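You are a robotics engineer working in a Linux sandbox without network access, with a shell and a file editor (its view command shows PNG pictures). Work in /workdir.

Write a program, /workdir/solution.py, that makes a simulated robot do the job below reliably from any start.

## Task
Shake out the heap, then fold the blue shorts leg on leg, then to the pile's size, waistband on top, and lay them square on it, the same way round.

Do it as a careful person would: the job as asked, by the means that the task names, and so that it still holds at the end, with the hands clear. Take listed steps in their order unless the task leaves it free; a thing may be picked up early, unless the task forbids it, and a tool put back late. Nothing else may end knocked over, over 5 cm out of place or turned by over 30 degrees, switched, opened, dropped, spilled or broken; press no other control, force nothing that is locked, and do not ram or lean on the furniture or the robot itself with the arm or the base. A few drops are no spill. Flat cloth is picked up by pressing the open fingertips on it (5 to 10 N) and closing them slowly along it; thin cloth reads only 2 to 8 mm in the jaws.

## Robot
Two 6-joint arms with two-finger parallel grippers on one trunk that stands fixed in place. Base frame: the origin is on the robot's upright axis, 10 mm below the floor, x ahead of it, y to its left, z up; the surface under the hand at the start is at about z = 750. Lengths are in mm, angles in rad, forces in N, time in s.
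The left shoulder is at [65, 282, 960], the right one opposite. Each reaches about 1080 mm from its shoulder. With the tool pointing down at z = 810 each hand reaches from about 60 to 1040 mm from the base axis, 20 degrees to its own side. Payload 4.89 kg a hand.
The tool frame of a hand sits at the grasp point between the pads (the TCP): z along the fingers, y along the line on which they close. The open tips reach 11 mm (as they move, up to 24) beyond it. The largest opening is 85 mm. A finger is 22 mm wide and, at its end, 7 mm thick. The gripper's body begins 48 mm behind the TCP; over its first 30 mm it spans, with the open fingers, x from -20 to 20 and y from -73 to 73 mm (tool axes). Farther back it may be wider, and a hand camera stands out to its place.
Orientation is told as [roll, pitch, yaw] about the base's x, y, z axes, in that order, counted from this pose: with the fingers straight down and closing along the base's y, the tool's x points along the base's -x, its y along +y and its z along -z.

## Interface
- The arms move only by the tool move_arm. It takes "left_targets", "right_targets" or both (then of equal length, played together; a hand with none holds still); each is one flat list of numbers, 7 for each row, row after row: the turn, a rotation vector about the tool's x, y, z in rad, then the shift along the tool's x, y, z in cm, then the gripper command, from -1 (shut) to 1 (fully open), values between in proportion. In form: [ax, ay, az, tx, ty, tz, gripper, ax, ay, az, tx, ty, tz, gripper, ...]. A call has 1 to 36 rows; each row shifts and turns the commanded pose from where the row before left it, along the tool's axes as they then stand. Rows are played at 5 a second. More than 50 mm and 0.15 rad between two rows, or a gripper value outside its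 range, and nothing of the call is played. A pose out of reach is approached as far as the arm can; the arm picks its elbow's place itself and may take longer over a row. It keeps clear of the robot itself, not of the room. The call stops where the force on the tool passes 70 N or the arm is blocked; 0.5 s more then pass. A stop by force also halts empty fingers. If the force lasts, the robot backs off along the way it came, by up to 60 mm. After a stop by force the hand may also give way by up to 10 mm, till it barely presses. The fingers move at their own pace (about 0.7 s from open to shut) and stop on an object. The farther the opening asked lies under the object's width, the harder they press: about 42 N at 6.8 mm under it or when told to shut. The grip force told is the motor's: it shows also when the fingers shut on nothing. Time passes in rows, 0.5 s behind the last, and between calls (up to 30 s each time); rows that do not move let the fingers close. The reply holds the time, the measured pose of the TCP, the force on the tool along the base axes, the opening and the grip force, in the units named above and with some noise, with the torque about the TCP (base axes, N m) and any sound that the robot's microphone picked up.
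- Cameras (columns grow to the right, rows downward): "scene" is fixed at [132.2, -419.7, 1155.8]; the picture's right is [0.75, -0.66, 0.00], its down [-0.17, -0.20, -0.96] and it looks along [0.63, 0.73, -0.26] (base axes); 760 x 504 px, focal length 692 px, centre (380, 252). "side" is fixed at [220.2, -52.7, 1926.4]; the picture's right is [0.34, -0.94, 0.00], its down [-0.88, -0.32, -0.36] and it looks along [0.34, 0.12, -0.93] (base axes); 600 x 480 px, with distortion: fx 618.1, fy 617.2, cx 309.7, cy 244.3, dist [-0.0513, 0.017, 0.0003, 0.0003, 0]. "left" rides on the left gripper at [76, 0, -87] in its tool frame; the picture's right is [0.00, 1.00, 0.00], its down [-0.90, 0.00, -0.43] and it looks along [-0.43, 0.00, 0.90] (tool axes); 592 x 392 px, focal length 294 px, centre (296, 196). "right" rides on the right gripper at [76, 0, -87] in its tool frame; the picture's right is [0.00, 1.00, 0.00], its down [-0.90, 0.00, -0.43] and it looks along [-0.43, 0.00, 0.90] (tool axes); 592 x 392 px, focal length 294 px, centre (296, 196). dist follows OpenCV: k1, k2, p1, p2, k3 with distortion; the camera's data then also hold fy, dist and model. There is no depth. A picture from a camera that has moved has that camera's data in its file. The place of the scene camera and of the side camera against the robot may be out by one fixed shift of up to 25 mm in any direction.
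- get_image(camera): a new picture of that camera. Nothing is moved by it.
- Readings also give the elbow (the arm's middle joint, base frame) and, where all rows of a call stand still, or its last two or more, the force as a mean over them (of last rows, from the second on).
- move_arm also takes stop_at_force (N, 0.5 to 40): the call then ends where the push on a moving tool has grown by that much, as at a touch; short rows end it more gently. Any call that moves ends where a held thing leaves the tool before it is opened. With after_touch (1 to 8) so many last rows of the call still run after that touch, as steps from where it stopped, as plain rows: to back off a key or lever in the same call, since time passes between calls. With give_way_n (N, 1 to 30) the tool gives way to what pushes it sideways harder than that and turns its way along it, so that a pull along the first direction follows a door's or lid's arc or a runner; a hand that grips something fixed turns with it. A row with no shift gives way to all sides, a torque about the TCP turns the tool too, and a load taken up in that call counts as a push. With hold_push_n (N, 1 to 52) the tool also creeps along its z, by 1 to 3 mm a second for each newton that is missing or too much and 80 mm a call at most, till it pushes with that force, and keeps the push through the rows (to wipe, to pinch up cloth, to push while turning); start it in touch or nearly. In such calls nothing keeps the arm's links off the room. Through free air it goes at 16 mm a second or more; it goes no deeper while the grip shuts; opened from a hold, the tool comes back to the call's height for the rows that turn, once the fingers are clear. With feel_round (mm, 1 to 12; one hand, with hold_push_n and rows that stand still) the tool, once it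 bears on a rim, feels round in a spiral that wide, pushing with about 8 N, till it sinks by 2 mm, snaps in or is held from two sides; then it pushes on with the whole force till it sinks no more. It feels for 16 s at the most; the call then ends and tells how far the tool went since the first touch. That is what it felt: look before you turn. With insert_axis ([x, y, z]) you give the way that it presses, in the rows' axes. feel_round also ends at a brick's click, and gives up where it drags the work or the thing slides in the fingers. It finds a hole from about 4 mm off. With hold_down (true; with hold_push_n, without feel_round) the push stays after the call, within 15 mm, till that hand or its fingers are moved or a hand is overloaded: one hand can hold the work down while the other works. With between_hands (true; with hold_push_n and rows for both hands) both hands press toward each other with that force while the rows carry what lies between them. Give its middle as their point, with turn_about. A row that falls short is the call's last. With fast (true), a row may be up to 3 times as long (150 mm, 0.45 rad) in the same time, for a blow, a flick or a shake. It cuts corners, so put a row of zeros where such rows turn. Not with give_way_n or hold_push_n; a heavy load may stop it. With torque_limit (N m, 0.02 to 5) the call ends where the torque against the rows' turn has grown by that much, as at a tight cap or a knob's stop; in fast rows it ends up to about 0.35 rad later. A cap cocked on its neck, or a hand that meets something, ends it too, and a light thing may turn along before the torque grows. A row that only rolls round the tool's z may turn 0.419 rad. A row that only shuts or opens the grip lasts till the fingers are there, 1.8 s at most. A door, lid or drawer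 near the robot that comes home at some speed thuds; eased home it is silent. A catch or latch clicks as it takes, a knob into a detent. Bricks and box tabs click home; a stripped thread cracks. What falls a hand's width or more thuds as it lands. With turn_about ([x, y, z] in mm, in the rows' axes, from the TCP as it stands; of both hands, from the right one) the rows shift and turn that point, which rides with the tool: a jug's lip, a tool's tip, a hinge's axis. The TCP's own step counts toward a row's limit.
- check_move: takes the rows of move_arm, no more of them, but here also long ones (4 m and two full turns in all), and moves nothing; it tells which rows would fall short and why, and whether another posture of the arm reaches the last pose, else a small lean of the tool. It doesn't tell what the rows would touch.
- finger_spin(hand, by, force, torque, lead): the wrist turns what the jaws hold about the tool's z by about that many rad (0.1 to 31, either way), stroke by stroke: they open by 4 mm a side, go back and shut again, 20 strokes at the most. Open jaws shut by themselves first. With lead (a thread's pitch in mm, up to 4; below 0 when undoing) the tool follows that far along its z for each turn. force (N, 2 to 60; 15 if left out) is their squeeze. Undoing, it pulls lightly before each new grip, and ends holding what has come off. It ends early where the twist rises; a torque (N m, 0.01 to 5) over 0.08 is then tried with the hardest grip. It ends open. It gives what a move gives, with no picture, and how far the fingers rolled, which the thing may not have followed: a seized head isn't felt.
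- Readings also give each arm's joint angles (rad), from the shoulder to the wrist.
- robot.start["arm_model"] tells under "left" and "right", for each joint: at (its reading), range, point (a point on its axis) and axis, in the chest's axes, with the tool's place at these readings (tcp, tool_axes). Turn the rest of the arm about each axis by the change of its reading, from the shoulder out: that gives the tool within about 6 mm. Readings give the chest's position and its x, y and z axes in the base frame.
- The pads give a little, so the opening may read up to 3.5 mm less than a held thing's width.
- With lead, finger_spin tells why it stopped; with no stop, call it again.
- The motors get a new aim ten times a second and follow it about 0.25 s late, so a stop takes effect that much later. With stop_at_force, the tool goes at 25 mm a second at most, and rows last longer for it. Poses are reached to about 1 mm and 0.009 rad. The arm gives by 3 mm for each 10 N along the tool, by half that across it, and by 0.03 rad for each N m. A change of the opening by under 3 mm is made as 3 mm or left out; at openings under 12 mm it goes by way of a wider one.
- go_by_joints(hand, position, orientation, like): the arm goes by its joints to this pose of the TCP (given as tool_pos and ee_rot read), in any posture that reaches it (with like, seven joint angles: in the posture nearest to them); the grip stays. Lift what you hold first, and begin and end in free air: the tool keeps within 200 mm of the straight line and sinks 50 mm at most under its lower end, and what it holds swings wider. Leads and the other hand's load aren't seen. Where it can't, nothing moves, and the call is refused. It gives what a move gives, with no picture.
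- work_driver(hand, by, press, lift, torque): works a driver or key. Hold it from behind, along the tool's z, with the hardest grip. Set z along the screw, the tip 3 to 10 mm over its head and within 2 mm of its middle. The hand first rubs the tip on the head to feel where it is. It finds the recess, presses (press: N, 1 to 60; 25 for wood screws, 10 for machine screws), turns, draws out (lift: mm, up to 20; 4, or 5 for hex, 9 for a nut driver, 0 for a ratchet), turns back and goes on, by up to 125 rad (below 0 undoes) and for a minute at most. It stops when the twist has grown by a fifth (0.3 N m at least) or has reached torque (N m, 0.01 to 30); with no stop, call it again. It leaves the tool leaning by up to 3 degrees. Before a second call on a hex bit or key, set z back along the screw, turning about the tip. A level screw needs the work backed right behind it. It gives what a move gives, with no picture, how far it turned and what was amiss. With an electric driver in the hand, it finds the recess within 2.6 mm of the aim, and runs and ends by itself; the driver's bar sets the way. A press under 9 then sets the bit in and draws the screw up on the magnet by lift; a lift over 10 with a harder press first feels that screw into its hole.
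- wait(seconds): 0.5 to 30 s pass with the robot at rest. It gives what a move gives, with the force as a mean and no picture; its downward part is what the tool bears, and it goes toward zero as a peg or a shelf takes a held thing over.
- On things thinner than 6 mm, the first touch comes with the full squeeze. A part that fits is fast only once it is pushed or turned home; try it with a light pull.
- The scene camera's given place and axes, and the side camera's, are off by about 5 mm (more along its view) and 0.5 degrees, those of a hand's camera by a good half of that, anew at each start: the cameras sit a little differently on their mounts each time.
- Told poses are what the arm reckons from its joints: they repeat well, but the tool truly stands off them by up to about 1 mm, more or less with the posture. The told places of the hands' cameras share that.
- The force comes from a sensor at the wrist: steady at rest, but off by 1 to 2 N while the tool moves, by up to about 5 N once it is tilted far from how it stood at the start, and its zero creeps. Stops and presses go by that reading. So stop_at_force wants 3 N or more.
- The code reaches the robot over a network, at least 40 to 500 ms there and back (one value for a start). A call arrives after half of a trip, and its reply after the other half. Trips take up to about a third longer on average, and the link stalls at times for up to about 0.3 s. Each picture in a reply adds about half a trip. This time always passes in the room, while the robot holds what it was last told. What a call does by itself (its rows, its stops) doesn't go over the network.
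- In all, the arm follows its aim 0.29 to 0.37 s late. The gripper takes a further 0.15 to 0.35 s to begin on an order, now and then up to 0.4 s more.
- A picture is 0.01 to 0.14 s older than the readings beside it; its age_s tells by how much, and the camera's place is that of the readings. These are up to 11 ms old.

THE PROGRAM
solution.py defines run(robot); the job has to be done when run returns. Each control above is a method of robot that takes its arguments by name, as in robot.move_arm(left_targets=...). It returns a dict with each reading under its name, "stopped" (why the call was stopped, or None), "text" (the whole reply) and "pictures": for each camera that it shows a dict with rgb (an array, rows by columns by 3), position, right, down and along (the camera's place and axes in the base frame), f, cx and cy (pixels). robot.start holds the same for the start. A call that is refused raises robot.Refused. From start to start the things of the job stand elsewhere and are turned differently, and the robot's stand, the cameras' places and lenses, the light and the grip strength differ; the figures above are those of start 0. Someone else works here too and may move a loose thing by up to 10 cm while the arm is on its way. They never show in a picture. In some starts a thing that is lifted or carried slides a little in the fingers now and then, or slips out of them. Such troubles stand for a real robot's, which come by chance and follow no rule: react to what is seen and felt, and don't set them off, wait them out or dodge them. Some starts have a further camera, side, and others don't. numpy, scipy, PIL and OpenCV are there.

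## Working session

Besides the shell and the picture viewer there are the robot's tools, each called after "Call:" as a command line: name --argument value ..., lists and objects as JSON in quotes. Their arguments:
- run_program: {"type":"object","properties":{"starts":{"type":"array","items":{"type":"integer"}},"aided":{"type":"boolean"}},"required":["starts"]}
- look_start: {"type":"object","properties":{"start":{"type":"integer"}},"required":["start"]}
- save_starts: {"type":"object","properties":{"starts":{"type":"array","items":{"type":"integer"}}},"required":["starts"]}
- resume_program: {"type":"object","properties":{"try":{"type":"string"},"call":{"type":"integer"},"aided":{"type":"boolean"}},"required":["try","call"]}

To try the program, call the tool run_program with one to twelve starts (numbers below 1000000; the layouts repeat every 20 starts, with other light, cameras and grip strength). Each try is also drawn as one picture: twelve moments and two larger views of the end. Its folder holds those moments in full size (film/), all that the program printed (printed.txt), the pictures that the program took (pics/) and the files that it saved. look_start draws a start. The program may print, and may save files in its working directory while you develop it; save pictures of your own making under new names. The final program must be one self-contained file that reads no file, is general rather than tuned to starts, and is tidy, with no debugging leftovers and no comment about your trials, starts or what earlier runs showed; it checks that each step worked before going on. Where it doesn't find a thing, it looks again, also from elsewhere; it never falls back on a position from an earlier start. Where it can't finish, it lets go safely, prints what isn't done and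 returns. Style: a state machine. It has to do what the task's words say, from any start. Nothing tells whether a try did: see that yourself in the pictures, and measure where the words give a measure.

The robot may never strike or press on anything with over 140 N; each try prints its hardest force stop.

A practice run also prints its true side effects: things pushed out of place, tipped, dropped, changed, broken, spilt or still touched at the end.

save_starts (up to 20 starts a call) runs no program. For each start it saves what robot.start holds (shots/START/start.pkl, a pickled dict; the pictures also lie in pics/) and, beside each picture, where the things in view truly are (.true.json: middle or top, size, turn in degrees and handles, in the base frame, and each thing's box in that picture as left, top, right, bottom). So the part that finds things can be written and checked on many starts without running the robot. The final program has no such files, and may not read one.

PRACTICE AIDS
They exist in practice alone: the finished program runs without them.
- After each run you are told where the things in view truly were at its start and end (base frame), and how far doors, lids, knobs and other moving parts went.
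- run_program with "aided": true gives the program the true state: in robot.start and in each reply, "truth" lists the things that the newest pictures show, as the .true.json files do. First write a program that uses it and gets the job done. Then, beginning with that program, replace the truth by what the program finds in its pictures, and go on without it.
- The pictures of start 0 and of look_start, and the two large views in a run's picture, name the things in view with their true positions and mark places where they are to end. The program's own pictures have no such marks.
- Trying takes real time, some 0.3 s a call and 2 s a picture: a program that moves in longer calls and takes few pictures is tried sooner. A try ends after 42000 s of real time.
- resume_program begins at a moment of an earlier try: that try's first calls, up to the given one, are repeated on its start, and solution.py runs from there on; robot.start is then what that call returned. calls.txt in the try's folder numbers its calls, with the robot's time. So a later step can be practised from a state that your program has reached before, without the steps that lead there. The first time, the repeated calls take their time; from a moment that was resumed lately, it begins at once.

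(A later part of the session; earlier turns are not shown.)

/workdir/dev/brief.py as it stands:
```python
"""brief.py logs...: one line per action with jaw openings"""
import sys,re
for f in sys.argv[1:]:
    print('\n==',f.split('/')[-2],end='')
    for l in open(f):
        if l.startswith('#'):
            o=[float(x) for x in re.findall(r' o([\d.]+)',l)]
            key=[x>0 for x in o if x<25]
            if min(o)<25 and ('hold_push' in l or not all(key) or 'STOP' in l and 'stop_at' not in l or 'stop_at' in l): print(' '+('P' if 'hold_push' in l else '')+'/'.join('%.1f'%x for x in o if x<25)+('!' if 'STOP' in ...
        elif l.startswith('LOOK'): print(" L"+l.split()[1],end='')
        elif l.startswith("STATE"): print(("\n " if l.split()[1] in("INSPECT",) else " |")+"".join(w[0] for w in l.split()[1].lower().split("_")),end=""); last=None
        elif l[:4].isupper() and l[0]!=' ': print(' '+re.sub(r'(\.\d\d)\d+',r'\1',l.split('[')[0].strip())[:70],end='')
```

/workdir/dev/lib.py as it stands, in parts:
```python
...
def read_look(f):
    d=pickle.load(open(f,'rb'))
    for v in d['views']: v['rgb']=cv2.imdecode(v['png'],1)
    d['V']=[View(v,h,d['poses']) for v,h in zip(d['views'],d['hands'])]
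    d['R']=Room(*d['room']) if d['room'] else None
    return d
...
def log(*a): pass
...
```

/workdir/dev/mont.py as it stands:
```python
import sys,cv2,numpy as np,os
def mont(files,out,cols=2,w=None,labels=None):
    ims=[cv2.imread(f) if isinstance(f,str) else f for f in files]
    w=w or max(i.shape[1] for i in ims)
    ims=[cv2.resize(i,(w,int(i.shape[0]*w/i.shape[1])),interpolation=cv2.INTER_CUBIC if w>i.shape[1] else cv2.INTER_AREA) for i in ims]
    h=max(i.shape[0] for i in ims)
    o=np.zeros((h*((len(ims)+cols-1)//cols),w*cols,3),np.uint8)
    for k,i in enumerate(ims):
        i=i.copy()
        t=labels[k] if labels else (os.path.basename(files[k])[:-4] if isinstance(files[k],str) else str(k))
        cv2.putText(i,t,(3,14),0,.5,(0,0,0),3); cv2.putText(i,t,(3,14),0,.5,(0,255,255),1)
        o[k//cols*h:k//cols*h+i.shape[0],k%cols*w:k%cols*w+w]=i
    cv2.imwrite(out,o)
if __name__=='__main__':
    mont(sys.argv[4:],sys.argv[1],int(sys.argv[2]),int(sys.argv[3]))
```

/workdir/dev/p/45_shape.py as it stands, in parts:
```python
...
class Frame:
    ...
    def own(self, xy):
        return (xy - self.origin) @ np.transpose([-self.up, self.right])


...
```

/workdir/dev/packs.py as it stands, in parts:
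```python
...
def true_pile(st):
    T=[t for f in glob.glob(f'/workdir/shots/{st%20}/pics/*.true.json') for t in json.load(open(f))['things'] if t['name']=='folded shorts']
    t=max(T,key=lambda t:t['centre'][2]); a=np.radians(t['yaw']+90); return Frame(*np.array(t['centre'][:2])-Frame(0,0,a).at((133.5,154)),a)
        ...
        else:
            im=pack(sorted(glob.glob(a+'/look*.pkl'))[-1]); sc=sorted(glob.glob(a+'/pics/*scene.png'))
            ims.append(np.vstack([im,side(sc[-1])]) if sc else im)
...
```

```bash
cd /workdir/dev; python3 brief.py ../runs/012_*/log.txt | cut -c1-260; echo; grep -h PACKET ../runs/012_*/log.txt -H | sed 's/.*start//;s/.log.txt//'
```

```text
== 012_start72 |s L1 PILE 41.39
 i L2 |tc P7.6 |to
 i L3 |tc P10.4 |to |tt L4 TAIL P6.8 |sbh 6.5/7.6 SPAN 437.24 TROUBLE the hands do not hold far corners @ |r |to |tt L5 TAIL P10.8 |sbh 8.6/7.2 SPAN 454.69
 i L6 |tc P4.7 |to |tt L7 TAIL P4.3 |sbh 4.3/4.7 SPAN 469.93
 i L8 |sbw P4.7/2.9 4.3/2.9 SPAN 289.55
 i L9 FIT 0.17 a0.48 g-21,319 |sbw P7.2/3.6 6.8/3.2 SPAN 299.99
 i L10 FIT 0.20 a0.50 g-15,306 |sbw P4.3/4.3 4.0/3.6 SPAN 362.00 TROUBLE the corners were not those of the waistband @ |r |to |tt L11 TAIL P8.3 |sbh 7.9/3.6 SPAN 472.40
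 i L12 TIMEUP
== 012_start73 |s L1 PILE 40.30
 i L2 |tc P4.8 |to
 i L3 |tc P5.2 |to |tt L4 TAIL P8.0 |sbh 6.0/4.0 SPAN 481.83
 i L5 |tc P4.0 |to |tt L6 TAIL P6.4 |sbh 6.4/3.2 SPAN 580.0
 i L7 |tc P4.4 |to |tt L8 TAIL P3.6 |sbh 3.6/3.2 SPAN 580.0
 i L9 |sbw P4.0/4.8 3.6/4.8 SPAN 327.50
 i L10 FIT 0.77 a0.93 g-5,68 |sbw P6.4/4.4 4.8/3.6 SPAN 297.49
 i L11 FIT 0.69 a0.81 g-5,114 TIMEUP
== 012_start74 |s L1 PILE 41.19
 i L2 |tc P5.2 |to
 i L3 |tc P9.1 |to |tt L4 TAIL P6.5 |sbh 4.7/3.6 SPAN 499.08
 i L5 |tc P7.3 |to 0.0! TROUBLE the cloth slipped out of the fingers @ |r
 i L6 |tc P6.5 |to
 i L7 |tc P3.9 |to |tt L8 TAIL P3.6 |sbh 3.6/3.6 SPAN 512.60
 i L9 |sbw P9.6/8.8 3.9/7.5 SPAN 337.14
 i L10 FIT 0.77 a0.92 g-3,41 |fl P6.8/3.6
 i L11 FIT 0.93 a0.96 g-7,11 |s P1.3/2.9 P1.3/2.9
 i L12 FIT 0.93 a0.97 g-5,10 |s P1.6 P2.1 P1.6 P2.1 P1.6 P4.4 1.6/2.1!
 i L13 FIT 0.82 a1.00 g-17,14 CREASE 1.06 |fop L14 L15 FIT 0.82 a0.99 g-16,16 LEAN 0.25 P9.6/6.5 |pd L16 CREASE 0.76 PACKET |su L17 CREASE 0.70 PACKET P1.3/2.9 P1.3/2.9 |su L18 CREASE 0.92 PACKET
== 012_start76 |s L1 PILE 41.10
 i L2 |tc P6.8 |to
 i L3 |tc P6.4 |to |tt L4 TAIL P6.4 |sbh 6.4/5.2 SPAN 467.29
 i L5 |tc P6.4 |to |tt L6 TAIL P5.6 |sbh 5.2/5.2 SPAN 580.0
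 i L7 |sbw P4.0/6.8 4.0/4.4 SPAN 333.47
 i L8 FIT 0.84 a0.96 g-7,27 |fl P2.8/6.8
 i L9 FIT 0.86 a1.00 g-13,13 |s P2.0/2.0 P2.0/2.0
 i L10 FIT 0.86 a1.00 g-12,17 |s P1.2 P2.0 P1.6 P2.0 P1.2 P2.0
 i L11 FIT 0.81 a1.02 g-17,15 CREASE 0.67 |fop L12 L13 FIT 0.80 a1.01 g-17,15 LEAN 0.28 P8.4/9.6 |pd L14 CREASE 0.78 PACKET |su L15 CREASE 0.72 PACKET P2.0/1.6 P2.0/2.0 |su L16 CREASE 1.00 PACKET
== 012_start78 |s L1 PILE 40.69
 i L2 |tc P8.2 |to
 i L3 |tc P5.3 |to |tt L4 TAIL P5.3 |sbh 3.3/5.3 SPAN 557.77
 i L5 |sbw P3.6/4.3 3.6/3.6 SPAN 331.06
 i L6 FIT 0.85 a0.96 g-14,28 |fl P4.0/7.6
 i L7 FIT 0.91 a0.97 g-8,17 |s P2.3/2.6 P2.3/2.3
 i L8 FIT 0.88 a0.97 g-14,16 |s P1.7 P3.3 1.7/1.3! P1.7 P1.3 P1.3 P5.0 1.7/1.3!
 i L9 FIT 0.90 a1.01 g-13,11 CREASE 0.63 |fop L10 L11 FIT 0.89 a1.00 g-12,13 LEAN 0.35 P7.9/13.2 |pd L12 CREASE 0.71 PACKET |su L13 CREASE 0.68 PACKET P2.0/1.3 P2.0/1.3 |su L14 CREASE 0.73 PACKET
== 012_start80 |s L1 PILE 39.99
 i L2 |tc P4.4 |to
 i L3 |tc P7.8 |to |tt L4 TAIL P7.8 |sbh 4.4/6.3 SPAN 495.33
 i L5 |tc P7.8 |to |tt L6 TAIL P3.7 |sbh 3.7/5.9 SPAN 553.35
 i L7 |sbw P4.4/5.2 4.1/5.2 SPAN 328.14
 i L8 FIT 0.69 a0.93 g-18,51 |fl P5.9/6.7
 i L9 FIT 0.85 a1.00 g-14,23 |s P1.5/2.2 P1.1/2.2
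 i L10 FIT 0.85 a1.00 g-18,29 |s P3.0 P3.0 P1.5 P1.9 P1.5 P1.9
 i L11 FIT 0.80 a1.04 g-34,16 CREASE 0.73 |fop L12 L13 FIT 0.80 a1.04 g-32,16 LEAN 0.27 P7.8/8.1 |pd L14 CREASE 0.69 PACKET |su L15 CREASE 0.71 PACKET P1.5/2.2 P1.5/2.2 |su L16 CREASE 0.80 PACKET
== 012_start82 |s L1 PILE 41.10
 i L2 |tc P4.5 |to
 i L3 |tc P6.7 |to |tt L4 TAIL P6.4 |sbh 5.1/4.8 SPAN 508.51
 i L5 |sbw P3.5/4.0 3.5/4.0 SPAN 329.06
 i L6 FIT 0.79 a0.93 g-8,59 |sbw P4.8/11.2 4.8/10.9 SPAN 331.41
 i L7 FIT 0.78 a0.94 g-10,49 |fl P3.5/8.3
 i L8 FIT 0.88 a0.96 g-12,23 |s P1.9/2.4 P1.9/2.4
 i L9 FIT 0.89 a0.96 g-13,20 |s P2.9 P2.9 P1.6 P2.9 P1.6 P3.2
 i L10 FIT 0.86 a1.00 g-12,13 CREASE 1.13 |fop L11 L12 FIT 0.87 a0.99 g-11,13 LEAN 0.17 P11.2/12.0 |pd L13 CREASE 0.67 PACKET |su L14 CREASE 0.65 PACKET P1.6/2.4 P1.6/2.4 |su L15 CREASE 0.84 PACKET
== 012_start84 |s L1 PILE 41.30
 i L2 |tc P7.1 |to
 i L3 |tc P6.1 |to |tt L4 TAIL P4.8 |sbh 4.8/5.1 SPAN 512.87
 i L5 |sbw P8.2/3.7 4.8/3.1 SPAN 329.74
 i L6 FIT 0.67 a0.88 g-5,68 |sbw P9.9/4.1 9.5/3.7 SPAN 333.43
 i L7 FIT 0.90 a0.97 g-6,24 |fl P3.7/6.5
 i L8 FIT 0.85 a1.03 g-21,10 |s P1.7/2.0 P1.7/2.0
 i L9 FIT 0.83 a1.04 g-23,13 |s P2.0 P2.4 P2.0 P2.4 P2.4 P2.0
 i L10 FIT 0.81 a1.05 g-31,12 CREASE 0.62 |fop L11 L12 FIT 0.82 a1.04 g-31,13 LEAN 0.31 P8.2/9.9 |pd L13 CREASE 0.64 PACKET |su L14 CREASE 0.64 PACKET P2.0/1.7 P2.0/1.7 |su L15 CREASE 0.96 PACKET
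== 012_start87 |s L1 PILE 41.20
 i L2 |tc P6.0 |to
 i L3 |tc P9.9 |to |tt L4 TAIL P4.7 |sbh 4.7/8.8 SPAN 563.00
 i L5 |sbw P3.6/12.0 3.6/4.7 SPAN 288.37
 i L6 FIT 0.64 a0.88 g-25,78 |sbw P3.9/6.8 3.9/3.6 SPAN 322.74
 i L7 FIT 0.79 a0.92 g-3,26 |fl P2.9/4.4
 i L8 FIT 0.91 a0.95 g-3,14 |s P2.1/2.1 P1.6/2.1
 i L9 FIT 0.93 a0.96 g-4,18 |s P1.6 P2.1 P1.6 P2.1 P2.3 P3.1 1.3/1.3!
 i L10 FIT 0.91 a0.98 g-11,9 CREASE 0.71 |fop L11 L12 FIT 0.89 a0.97 g-10,13 LEAN 0.37 P9.9/10.4 |pd L13 CREASE 0.65 PACKET |su L14 CREASE 0.69 PACKET P2.1/0.8 P2.1/1.3 |su L15 CREASE 0.84 PACKET
== 012_start91 |s L1 PILE 39.80
 i L2 |tc P6.0 |to
 i L3 |tc P3.2 |to |tt L4 TAIL P6.9 |sbh 6.4/3.2 SPAN 580.0
 i L5 |sbw P3.2/6.0 3.2/4.8 SPAN 284.47
 i L6 FIT 0.63 a0.92 g-23,65 |sbw P3.7/8.5 3.2/4.4 SPAN 290.01
 i L7 FIT 0.67 a0.85 g-13,73 |th P6.0/4.4 |sbh 4.4/3.7 SPAN 580.0
 i L8 |sbw P6.9/6.4 6.4/4.8 SPAN 287.23
 i L9 FIT 0.56 a0.88 g-13,62 |sbw P4.8/6.9 4.4/4.4 SPAN 291.37
 i L10 FIT 0.61 a0.82 g-11,80 TIMEUP
== 012_start95 |s L1 PILE 40.19
 i L2 |tc P7.7 |to
 i L3 |tc P6.0 |to |tt L4 TAIL P9.5 |sbh 5.3/5.3 SPAN 522.46
 i L5 |sbw P4.1/6.8 3.6/4.4 SPAN 314.04
 i L6 FIT 0.82 a0.97 g-20,40 |fl P4.4/8.3
 i L7 FIT 0.90 a1.01 g-23,12 |s P2.0/2.4 P2.0/2.4
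 i L8 FIT 0.88 a1.02 g-24,14 |s P2.4 P4.1 2.0/1.2! P2.4 P0.9 P1.5 P2.0
 i L9 FIT 0.86 a1.03 g-14,8 CREASE 0.61 |fop L10 L11 FIT 0.87 a1.03 g-14,9 LEAN 0.44 P8.8/9.2 |pd L12 CREASE 0.56 PACKET |su L13 CREASE 0.58 PACKET P2.4/2.0 P2.4/2.4 |su L14 CREASE 1.04 PACKET
== 012_start97 |s L1 PILE 41.19
 i L2 |tc P8.6 |to
 i L3 |tc P7.6 |to |tt L4 TAIL P4.7 |sbh 2.5/4.7 SPAN 538.77
 i L5 |sbw P4.3/4.7 3.6/4.0 SPAN 320.43
 i L6 FIT 0.32 a0.74 g-76,257 |sbw TROUBLE the arms have no room for the move @ |r
 i L7 FIT 0.32 a0.74 g-75,258 |sbw TROUBLE the arms have no room for the move @ |r
 i L8 FIT 0.31 a0.74 g-78,254 |sbw TROUBLE the arms have no room for the move @ |r
 i L9 FIT 0.32 a0.74 g-75,257 |tc P8.6 |to |tt L10 TAIL P7.2 |sbh 4.3/7.2 SPAN 464.05
 i L11 |sbw P6.8/10.4 4.0/9.4 SPAN 340.30
 i L12 FIT 0.75 a0.92 g-7,45 |fl P2.9/7.9
 i L13 FIT 0.88 a0.96 g-5,18 |s P2.2/2.2 P2.2/2.2
 i L14 FIT 0.89 a0.97 g-10,18 |s P1.4 P0.4 P2.9 P2.5 P2.2 P2.2 2.2/1.4!
 i L15 FIT 0.88 a0.99 g-11,18 CREASE 1.19 |fop L16 L17 FIT 0.87 a0.98 g-11,22 LEAN 0.47 P9.4/10.1 |pd L18 CREASE 0.64 PACKET |su L19 CREASE 0.73 PACKET P1.4/1.4 P1.4/2.2 |su L20 CREASE 0.70 PACKET

74:PACKET [11. 10. 25. -3.] turn -0.06 share 0.85 crease 0.76
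74:PACKET [11. 10. 29. -5.] turn -0.08 share 0.84 crease 0.70
74:PACKET [11.  6. 23. -3.] turn -0.06 share 0.84 crease 0.92
76:PACKET [33. 15. 34. -3.] turn 0.03 share 0.91 crease 0.78
76:PACKET [33. 13. 33. -3.] turn 0.02 share 0.91 crease 0.72
76:PACKET [27. 11. 27. -3.] turn 0.04 share 0.90 crease 1.00
78:PACKET [24. 14. 31. -7.] turn -0.05 share 0.93 crease 0.71
78:PACKET [24. 12. 31. -7.] turn -0.04 share 0.93 crease 0.68
78:PACKET [22.  9. 28. -7.] turn -0.04 share 0.92 crease 0.73
80:PACKET [18.  8. 29. -3.] turn -0.06 share 0.82 crease 0.69
80:PACKET [17.  8. 29. -3.] turn -0.07 share 0.82 crease 0.71
80:PACKET [16.  7. 25. -3.] turn -0.06 share 0.82 crease 0.80
82:PACKET [ 35.   3.  32. -13.] turn 0.03 share 0.95 crease 0.67
82:PACKET [ 36.   4.  34. -15.] turn 0.03 share 0.95 crease 0.65
82:PACKET [ 22.   5.  22. -15.] turn 0.00 share 0.90 crease 0.84
84:PACKET [29.  8. 37. -1.] turn 0.00 share 0.92 crease 0.64
84:PACKET [27.  8. 35. -1.] turn 0.00 share 0.92 crease 0.64
84:PACKET [28.  6. 31. -1.] turn 0.02 share 0.92 crease 0.96
87:PACKET [ 22.  -4.  32. -16.] turn 0.01 share 0.83 crease 0.65
87:PACKET [ 22.  -5.  32. -16.] turn 0.03 share 0.83 crease 0.69
87:PACKET [ 21.  -6.  31. -16.] turn 0.04 share 0.85 crease 0.84
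95:PACKET [ 27.  -6.  34. -13.] turn 0.05 share 0.90 crease 0.56
95:PACKET [ 27.  -6.  35. -13.] turn 0.04 share 0.89 crease 0.58
95:PACKET [ 15.  -8.  24. -13.] turn 0.05 share 0.85 crease 1.04
97:PACKET [ 6.  6. 24. -5.] turn -0.06 share 0.82 crease 0.64
97:PACKET [ 5.  9. 23. -5.] turn -0.04 share 0.81 crease 0.73
97:PACKET [ 5.  8. 22. -5.] turn -0.05 share 0.81 crease 0.70
```

```bash
cd /workdir/dev; python3 packs.py ../v/a.png 3 430 ../runs/012_start{74,76,78,80,82,84,87,95,97}
```

```text
(no output)
```

View /workdir/v/a.png

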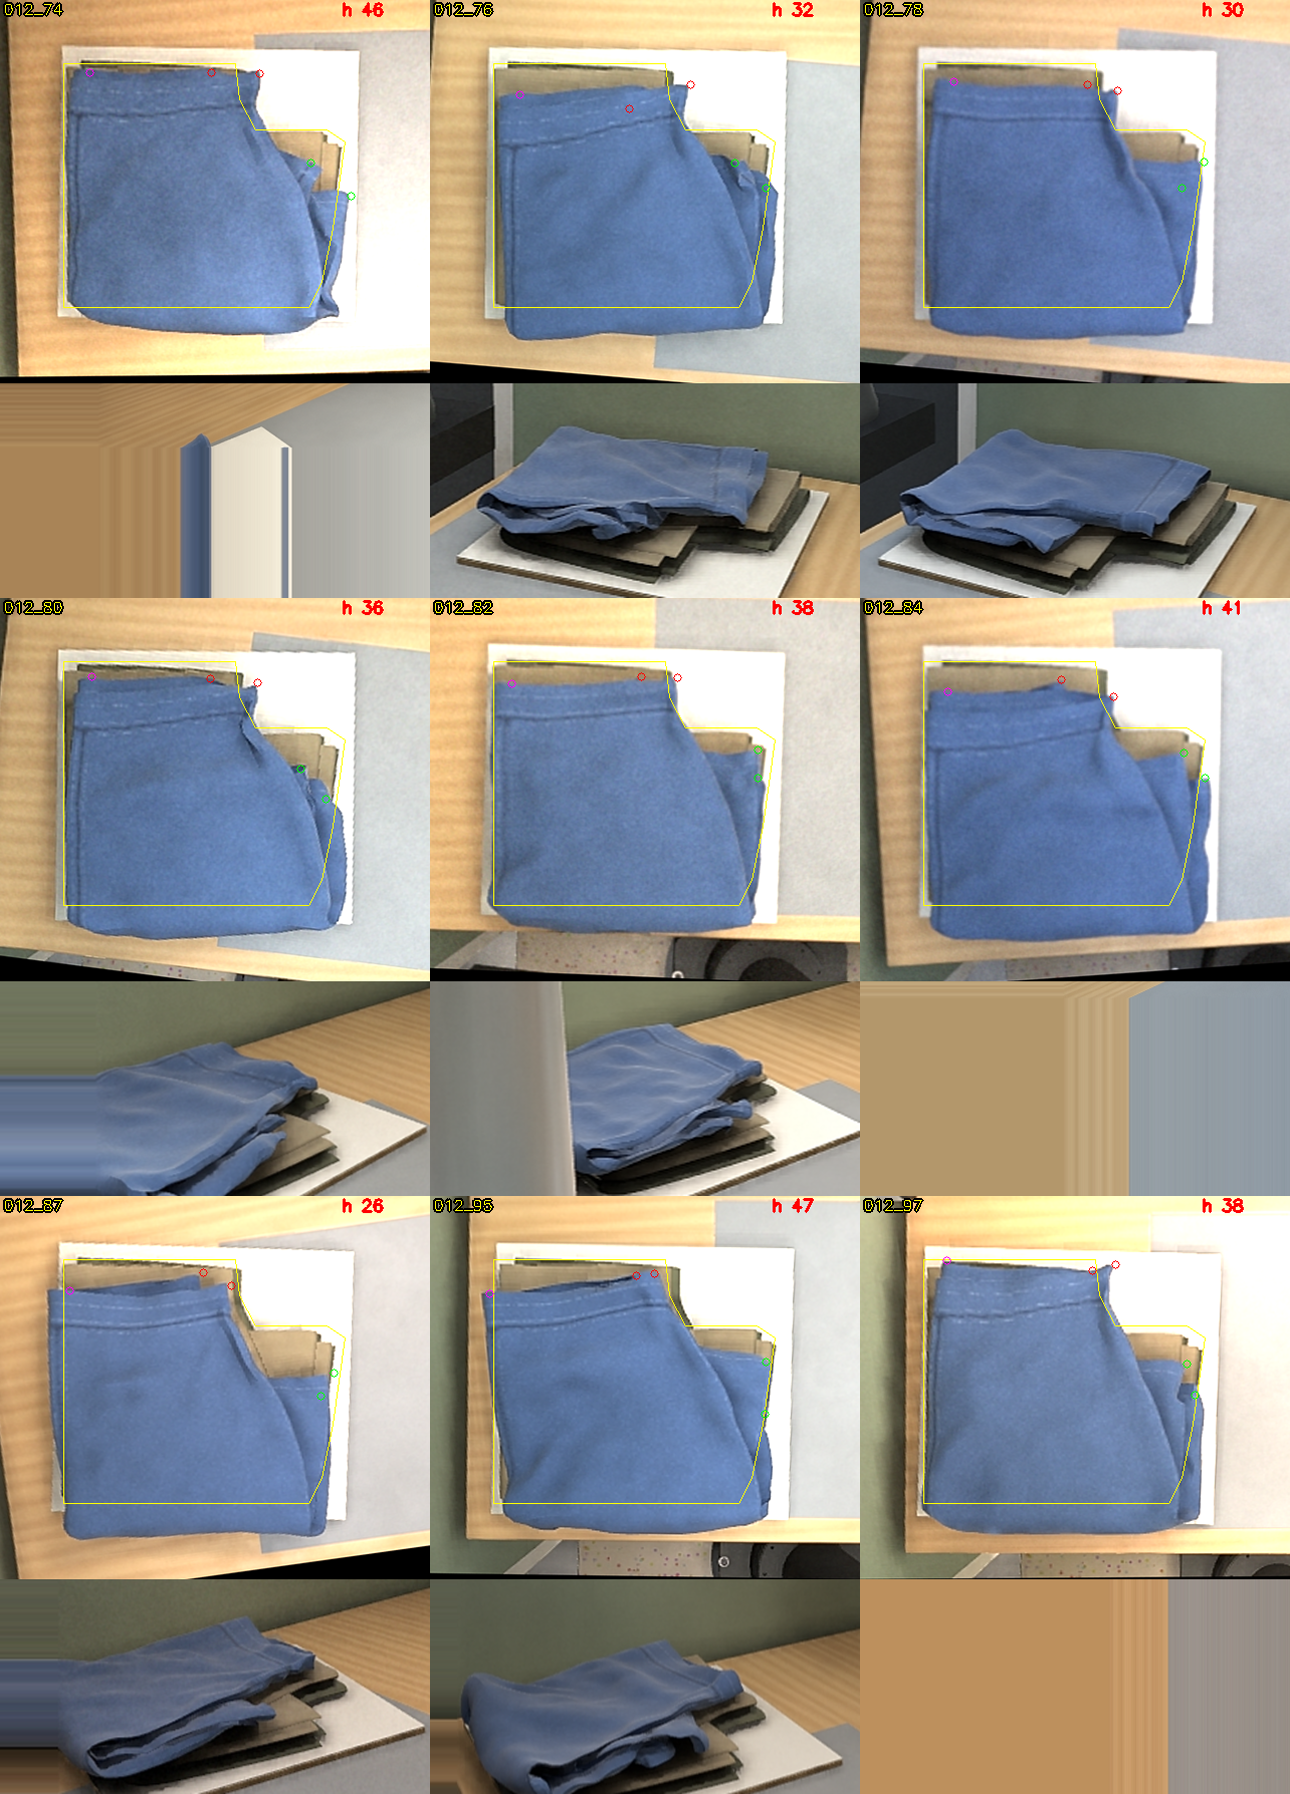

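```bash
cd /workdir/dev; cat > lay.py <<'E'
"""lay.py dirs: truth of the shorts in the pile's frame from the lay on"""
from lib import *
import re,ast
from packs import true_pile
for d in sys.argv[1:]:
    st=int(d.split('start')[1].split('/')[0].split('_')[0]); G=true_pile(st); R=read_look(sorted(glob.glob(d+'/look*.pkl'))[-1])['R']
    print('==',d.split('/')[-1]); on=False; last=''
    for l in open(d+'/log.txt'):
        if l.startswith('LEAN'): on=True
        if not on: continue
        if l.startswith('STATE'): last=l.split()[1]
        if l.startswith('#'):
            hs=[ast.literal_eval(x) for x in re.findall(r'[lr] (\[[^\]]*\])',l)]; call=l.split()[0]+' '+' '.join('%d,%d,%d'%(*G.own(np.array(h[:2])),h[2]-R.z-24) for h in hs)+' o'+'/'.join(re.findall(r' o([\d.]+)',l))
        if l.startswith('      T'):
            P=np.array(ast.literal_eval(l[l.index('[['):l.index(']]')+2]),float); top=float(l.split()[-1])
            o=np.c_[G.own(P[:,:2]),P[:,2]-R.z]
            if o[4,0]<150 and o[4,1]<100 and o[4,0]>-100: print('  ',last[:3],' '.join('%d,%d,%d'%tuple(p) for p in o),'top',int(top-R.z),'|',call)
E
python3 lay.py ../runs/012_start{76,87,97}
```

```text
== 012_start76
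    -38,271,138 0,288,137 -78,228,85 -64,157,83 -89,46,81 top 347 | #130 -45,63,308 -35,265,306 o7.2/7.2
    106,270,60 136,297,42 0,226,36 29,157,60 3,38,59 top 103 | #131 221,63,57 232,263,57 o7.2/7.2
    105,270,60 136,297,42 -2,224,34 28,156,59 2,37,59 top 105 | #132 221,63,57 232,262,57 o30.0/30.0
    111,263,61 136,298,42 30,219,47 54,150,60 36,35,61 top 79 | #133 278,62,146 292,264,146 o30.4/30.4
   PAT 111,263,61 136,298,42 30,219,48 54,150,60 36,35,61 top 76 | #138 227,53,54 227,223,53 o45.6/45.2
   PAT 111,263,61 136,299,43 30,219,48 54,150,60 36,35,61 top 75 | #139 227,53,48 227,222,46 o46.0/46.4
   PAT 111,263,61 136,298,42 30,219,47 54,150,60 36,35,61 top 74 | #140 228,54,115 227,223,107 o45.2/45.2
   PAT 111,263,61 136,298,42 30,218,48 54,150,60 36,35,61 top 74 | #142 250,88,55 249,236,56 o45.2/45.2
   PAT 111,263,61 136,298,43 31,219,48 54,150,60 36,35,61 top 75 | #143 249,88,48 248,234,44 o45.6/46.4
   PAT 111,263,61 136,298,42 30,219,47 54,150,60 36,35,61 top 74 | #144 251,88,114 248,235,105 o45.2/45.2
   SQU 111,263,61 136,298,42 30,219,47 54,150,60 36,35,61 top 74 | #149 178,85,59 190,230,58 o2.0/2.0
   SQU 112,262,61 136,298,43 30,219,47 54,150,60 36,35,61 top 74 | #150 176,85,52 190,228,49 o2.0/1.6
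   SQU 109,263,60 136,298,42 22,215,47 48,148,60 33,28,59 top 77 | #151 143,82,52 161,222,49 o2.0/2.0
   SQU 109,263,60 136,298,42 22,215,47 48,147,60 33,28,59 top 74 | #152 143,82,121 160,224,117 o2.0/2.0
== 012_start87
    148,281,46 120,299,47 -19,160,46 -5,187,54 -6,12,69 top 95 | #122 219,60,56 230,246,57 o8.3/9.6
    148,281,46 120,299,46 -19,160,45 -6,187,51 -7,11,67 top 97 | #123 218,60,58 230,246,58 o30.4/30.4
    148,282,45 124,297,51 14,154,52 35,184,55 36,10,69 top 84 | #124 280,59,140 289,246,146 o30.4/30.4
   PAT 148,282,45 124,297,51 14,154,52 35,184,55 36,10,69 top 84 | #129 225,56,57 226,223,56 o45.2/45.2
   PAT 149,281,45 124,296,51 14,154,52 36,181,57 36,10,70 top 73 | #130 226,50,46 227,219,46 o47.6/44.7
   PAT 149,281,45 124,296,51 14,154,52 36,182,57 36,9,69 top 69 | #131 226,49,109 226,219,108 o43.9/43.7
   PAT 149,281,45 124,296,51 14,154,52 36,182,57 36,9,69 top 69 | #134 253,229,45 248,82,46 o45.2/43.9
   PAT 149,281,45 123,295,51 15,153,52 35,182,57 36,9,69 top 69 | #135 252,230,108 247,83,108 o43.9/43.7
   SQU 149,281,45 123,295,51 15,153,52 35,182,57 36,9,69 top 69 | #136 113,163,478 149,613,615 o85.3/85.3
   SQU 149,281,45 123,295,51 15,153,52 35,182,57 36,9,69 top 69 | #140 204,206,58 174,69,59 o2.3/1.3
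   SQU 149,281,45 123,295,50 15,153,52 36,181,57 35,9,68 top 68 | #141 199,206,51 173,67,49 o2.1/0.8
   SQU 149,281,45 123,295,50 13,154,50 28,184,53 35,6,67 top 80 | #142 177,216,55 145,76,48 o2.1/1.3
   SQU 149,281,45 123,295,50 14,153,50 28,183,54 34,6,67 top 68 | #143 178,216,124 144,78,115 o2.1/1.3
== 012_start97
    -28,281,138 0,290,143 -91,202,69 -61,175,64 -98,27,74 top 343 | #150 -45,69,308 -37,265,304 o7.9/9.4
    108,285,43 147,297,43 -32,204,38 -1,185,39 -24,22,52 top 98 | #151 201,64,60 211,264,60 o7.9/9.4
    108,285,43 147,297,43 -32,203,37 -1,185,38 -24,22,52 top 102 | #152 201,64,61 211,264,59 o29.9/30.2
    114,287,43 147,297,43 4,210,59 12,184,44 2,28,63 top 86 | #153 261,64,149 271,265,150 o29.9/30.2
   PAT 114,287,43 147,297,43 4,210,59 12,184,44 2,28,63 top 86 | #154 119,223,479 146,719,606 o85.0/85.3
   PAT 114,287,43 147,297,43 4,210,59 12,184,44 2,28,62 top 84 | #158 229,57,59 230,227,57 o44.6/45.4
   PAT 114,287,43 148,297,43 6,210,62 12,184,45 2,28,62 top 85 | #159 229,53,49 229,223,47 o45.7/44.6
   PAT 114,287,43 148,297,43 5,209,60 12,184,44 1,27,62 top 85 | #160 229,53,113 229,223,112 o44.6/43.6
   PAT 114,287,43 148,297,43 5,209,60 12,184,44 1,27,62 top 83 | #162 255,86,56 254,233,56 o44.6/43.6
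   PAT 114,287,43 148,297,43 5,209,60 12,184,44 1,28,62 top 78 | #163 254,86,48 254,232,46 o45.7/44.3
   PAT 114,287,43 148,297,43 5,209,60 12,184,44 1,27,62 top 79 | #164 254,86,115 254,232,111 o44.6/43.6
   SQU 114,287,43 148,297,43 5,210,60 12,184,44 1,28,62 top 80 | #169 165,90,59 194,231,60 o1.4/1.4
   SQU 114,287,43 148,297,43 5,209,61 12,184,45 1,27,62 top 81 | #170 165,87,52 195,227,53 o1.4/1.4
   SQU 114,287,43 148,297,43 4,209,58 12,184,44 1,25,59 top 83 | #171 154,86,51 179,227,51 o1.4/2.2
   SQU 114,287,43 148,297,43 4,209,58 11,184,44 1,25,59 top 80 | #172 154,87,120 178,228,120 o1.4/1.4
```

```bash
cd /workdir/dev; cat flats.py | head -30; python3 flats.py ../v/a.png 4 400 ../runs/012_start91/look{05,06,07,08,09,10}.pkl ../runs/012_start73/look{05,07,09,10,11}.pkl ../runs/012_start87/look05.pkl
```

```text
"""flats.py OUT COLS W pkls: looks in the fitted frame of the whole pattern"""
from lib import *
def flat(f):
    d=read_look(f); R=d['R']; m=cloth_region(d['V'],R.z+3); half=m.sum()*4<140000
    P0=HALF if half else WHOLE
    F,sh=fit_pattern(P0,m,[R.yaw])
    v=max(d['V'],key=lambda v:cv2.Laplacian(cv2.GaussianBlur(v.rgb,(0,0),.7),-1).std())
    S,W=np.mgrid[-40:510:1.1,(-40 if half else -340):340:1.1]; P=np.dstack([F.at(np.dstack([S,W])),np.full(S.shape,R.z+5)])
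    g=np.median(v.rgb[v.blue()][:,2])
    im=np.ascontiguousarray(np.clip((cv2.remap(v.rgb,v.project(P).astype(np.float32),None,cv2.INTER_CUBIC)/g).clip(0)**1.5*175,0,255).astype(np.uint8)[...,::-1])
    o=np.array([40 if half else 340,40])
    for p in P0: cv2.circle(im,((p[::-1]+o)/1.1).astype(int).tolist(),2,(0,255,255),-1)
    t=d['truth']
    if t:
        for p,c in zip(t['own_corners']+[t['neck']],[(0,255,0)]*2+[(0,0,255)]*2+[(255,0,255)]): cv2.circle(im,((F.own(np.array(p[:2]))[::-1]+o)/1.1).astype(int).tolist(),4,c,1)
        cv2.putText(im,'h%d %.2f'%(t['top_z']-R.z,sh),(im.shape[1]-130,18),0,.65,(0,0,255),2)
    return im
if __name__=='__main__':
    fs=sys.argv[4:]
    mont([flat(f) for f in fs],sys.argv[1],int(sys.argv[2]),int(sys.argv[3]),[f.split('start')[1].replace('look','')[:-4] for f in fs])
```

View /workdir/v/a.png

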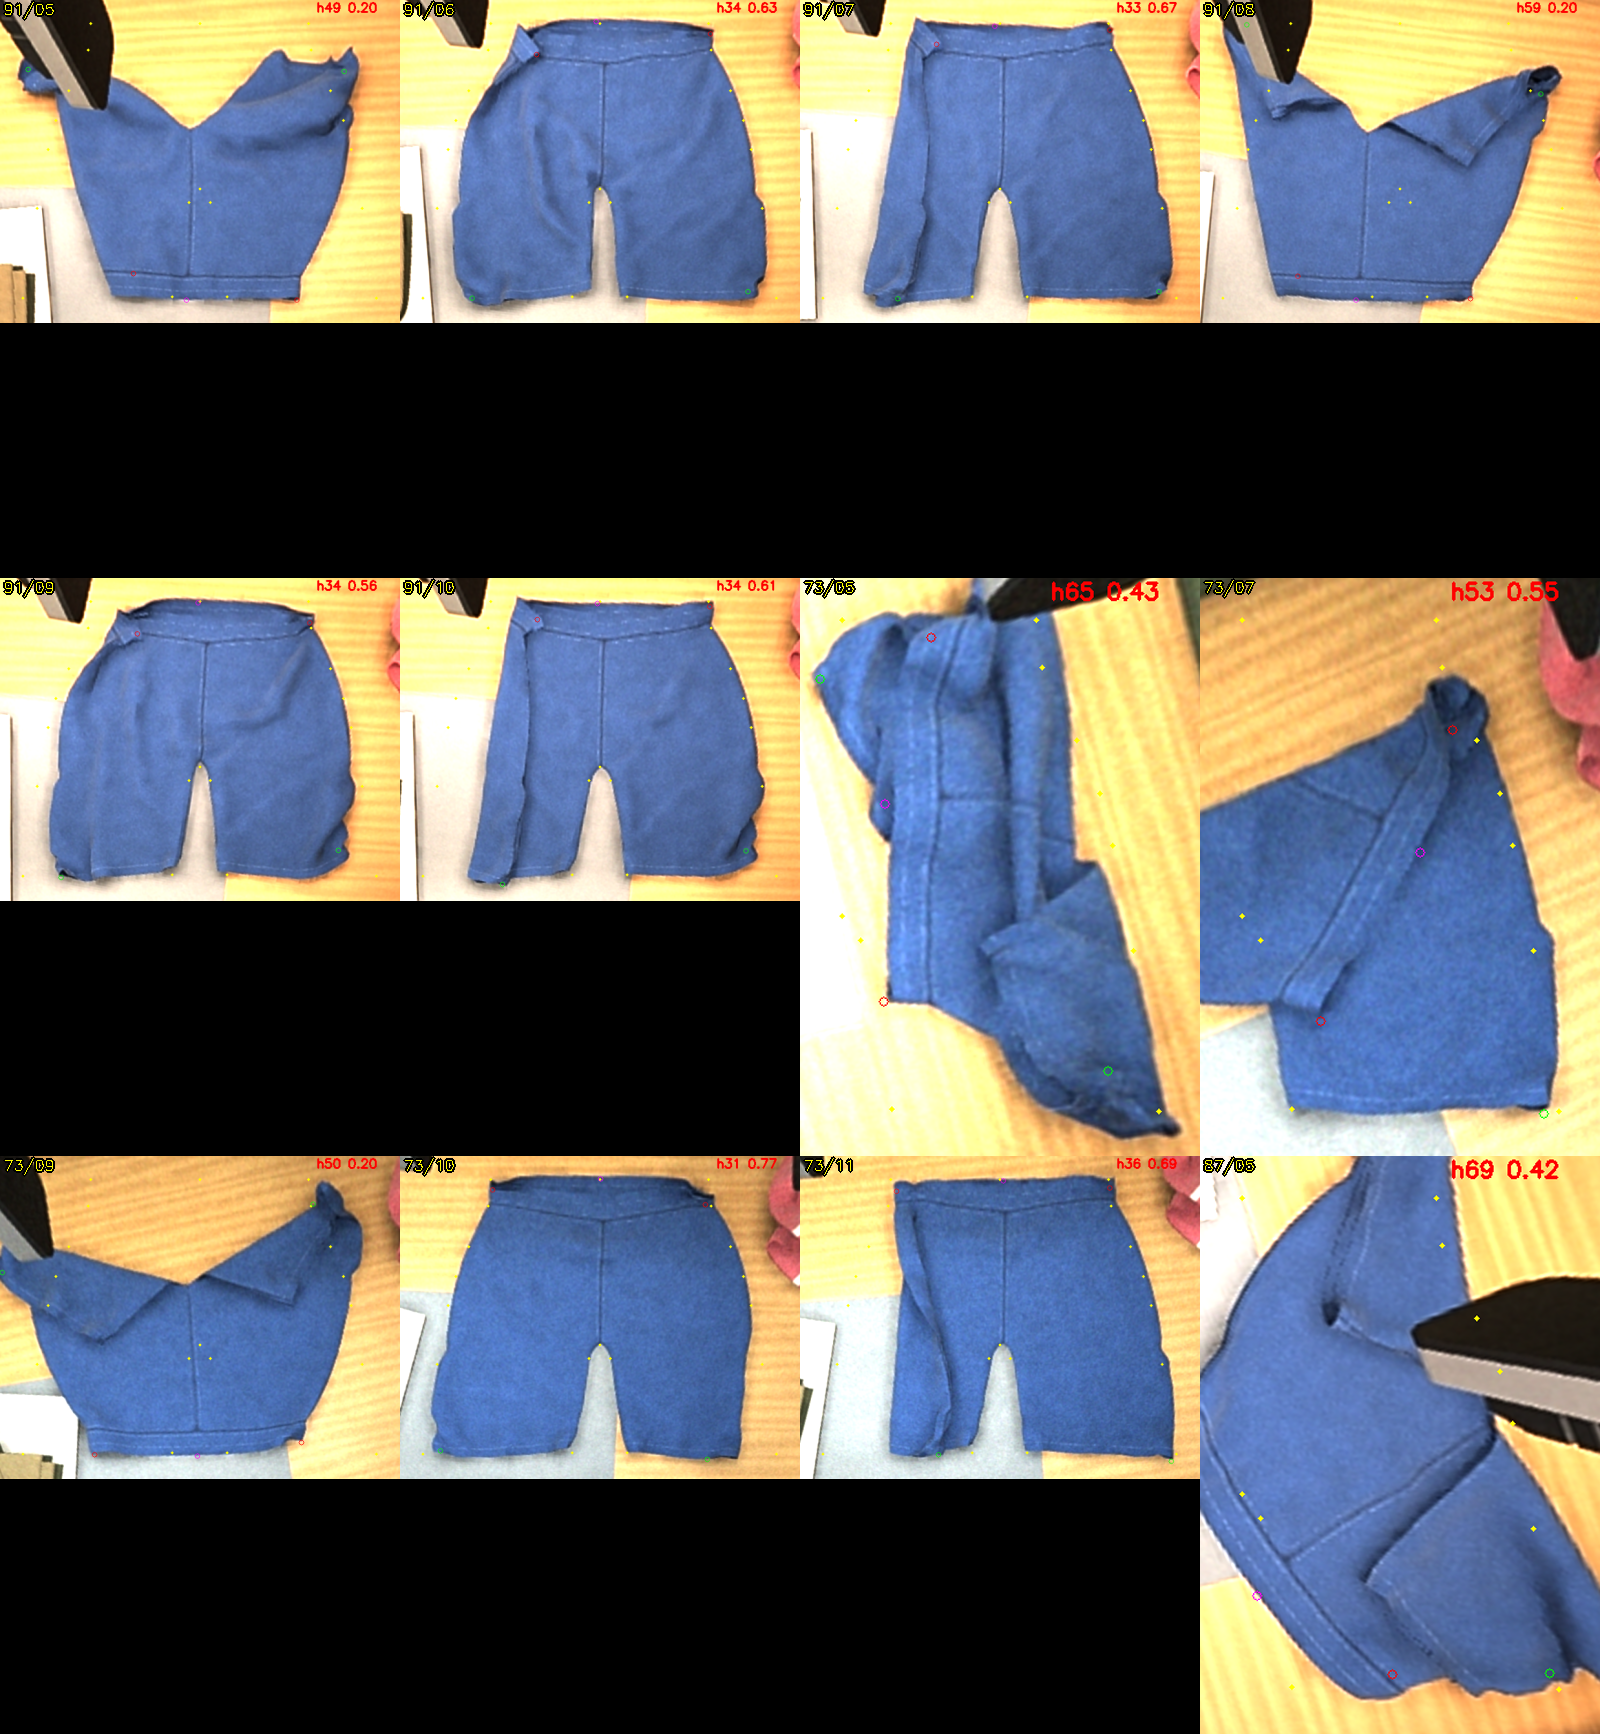

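```bash
cd /workdir/dev; cat > t17.py <<'E'
import glob,re
for f in sorted(glob.glob('../runs/01[0-9]_*/log.txt')):
    st=None; look=None; span=None; pend=False
    for l in open(f):
        if l.startswith('STATE'):
            s=l.split()[1]
            if s=='SPREAD_BY_WAIST': pend=True; span=None
            elif s!='INSPECT': pend=False
        if l.startswith('SPAN'): span=float(l.split()[1])
        if l.startswith('LOOK'): look=int(l.split()[1])
        if l.startswith('FIT') and pend and span:
            pend=False; print(f.replace('log.txt','look%02d.pkl'%look),int(span),l.split('[')[0])
E
python3 t17.py | sed 's/..\/runs\///;s/_start/ /;s/.look/ /;s/.pkl//' | awk '{printf "%s | ", $0} NR%2==0{print ""}'
```

```text
010 52 10 331 FIT flat 0.80 vee 0.60  | 010 53 08 328 FIT flat 0.77 vee 0.65  | 
010 54 09 333 FIT flat 0.90 vee 0.66  | 010 56 10 298 FIT flat 0.58 vee 0.46  | 
010 56 11 314 FIT flat 0.54 vee 0.40  | 010 56 12 296 FIT flat 0.60 vee 0.42  | 
010 56 13 299 FIT flat 0.63 vee 0.42  | 010 56 14 301 FIT flat 0.43 vee 0.37  | 
010 56 18 278 FIT flat 0.47 vee 0.37  | 010 56 19 301 FIT flat 0.64 vee 0.49  | 
010 56 20 310 FIT flat 0.75 vee 0.57  | 010 57 08 312 FIT flat 0.70 vee 0.55  | 
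010 57 09 322 FIT flat 0.74 vee 0.63  | 010 58 10 325 FIT flat 0.66 vee 0.51  | 
010 58 11 323 FIT flat 0.66 vee 0.54  | 010 58 12 320 FIT flat 0.66 vee 0.62  | 
010 58 13 325 FIT flat 0.71 vee 0.65  | 010 59 07 330 FIT flat 0.70 vee 0.57  | 
010 59 08 331 FIT flat 0.78 vee 0.63  | 010 59 17 319 FIT flat 0.85 vee 0.57  | 
010 60 17 321 FIT flat 0.79 vee 0.55  | 010 62 15 321 FIT flat 0.71 vee 0.46  | 
010 64 09 324 FIT flat 0.68 vee 0.53  | 010 64 10 335 FIT flat 0.84 vee 0.60  | 
011 63 06 331 FIT 0.62 a0.92 g-35,64  | 011 63 07 262 FIT 0.54 a0.88 g-39,108  | 
011 63 08 289 FIT 0.57 a0.87 g-38,122  | 011 63 09 288 FIT 0.56 a0.87 g-40,114  | 
011 63 12 335 FIT 0.84 a0.95 g-6,39  | 011 65 08 332 FIT 0.81 a0.94 g-5,45  | 
011 66 06 319 FIT 0.62 a0.87 g-19,83  | 011 66 07 326 FIT 0.91 a0.98 g-16,23  | 
011 66 13 296 FIT 0.16 a0.46 g-37,297  | 011 67 06 326 FIT 0.79 a0.94 g-15,65  | 
011 67 07 336 FIT 0.89 a0.96 g-9,24  | 011 68 11 335 FIT 0.78 a0.93 g-3,31  | 
011 69 06 304 FIT 0.59 a0.89 g-22,77  | 011 69 07 271 FIT 0.63 a0.79 g-25,120  | 
011 69 08 234 FIT 0.57 a0.75 g-31,122  | 011 69 11 329 FIT 0.81 a0.95 g-10,34  | 
011 69 17 288 FIT 0.25 a0.55 g-51,284  | 011 69 18 356 FIT 0.17 a0.53 g-67,241  | 
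011 70 09 325 FIT 0.71 a0.93 g-14,55  | 011 71 06 338 FIT 0.67 a0.95 g-22,52  | 
011 75 06 338 FIT 0.72 a0.93 g-25,64  | 011 75 07 335 FIT 0.81 a0.95 g-17,56  | 
011 79 10 283 FIT 0.59 a0.83 g-2,92  | 011 79 11 241 FIT 0.62 a0.83 g-13,92  | 
011 81 04 362 FIT 0.31 a0.69 g-129,169  | 011 81 05 353 FIT 0.29 a0.74 g-153,181  | 
011 81 10 273 FIT 0.35 a0.78 g-115,156  | 011 81 11 227 FIT 0.31 a0.73 g-84,246  | 
011 81 12 336 FIT 0.88 a0.97 g-9,23  | 012 72 09 289 FIT 0.17 a0.48 g-21,319  | 
012 72 10 299 FIT 0.20 a0.50 g-15,306  | 012 73 10 327 FIT 0.77 a0.93 g-5,68  | 
012 73 11 297 FIT 0.69 a0.81 g-5,114  | 012 74 10 337 FIT 0.77 a0.92 g-3,41  | 
012 76 08 333 FIT 0.84 a0.96 g-7,27  | 012 78 06 331 FIT 0.85 a0.96 g-14,28  | 
012 80 08 328 FIT 0.69 a0.93 g-18,51  | 012 82 06 329 FIT 0.79 a0.93 g-8,59  | 
012 82 07 331 FIT 0.78 a0.94 g-10,49  | 012 84 06 329 FIT 0.67 a0.88 g-5,68  | 
012 84 07 333 FIT 0.90 a0.97 g-6,24  | 012 87 06 288 FIT 0.64 a0.88 g-25,78  | 
012 87 07 322 FIT 0.79 a0.92 g-3,26  | 012 91 06 284 FIT 0.63 a0.92 g-23,65  | 
012 91 07 290 FIT 0.67 a0.85 g-13,73  | 012 91 09 287 FIT 0.56 a0.88 g-13,62  | 
012 91 10 291 FIT 0.61 a0.82 g-11,80  | 012 95 06 314 FIT 0.82 a0.97 g-20,40  | 
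012 97 06 320 FIT 0.32 a0.74 g-76,257  | 012 97 12 340 FIT 0.75 a0.92 g-7,45  | 
```

```bash
cd /workdir/dev; r=../runs; python3 flats.py ../v/a.png 4 420 $r/011_start63/look{06,07}.pkl $r/011_start66/look06.pkl $r/011_start67/look06.pkl $r/011_start69/look06.pkl $r/011_start75/look06.pkl $r/011_start79/look10.pkl $r/012_start82/look06.pkl $r/012_start84/look06.pkl $r/012_start87/look06.pkl $r/012_start97/look06.pkl $r/012_start80/look08.pkl $r/010_start56/look{10,11,12,18}.pkl
```

```text
(no output)
```

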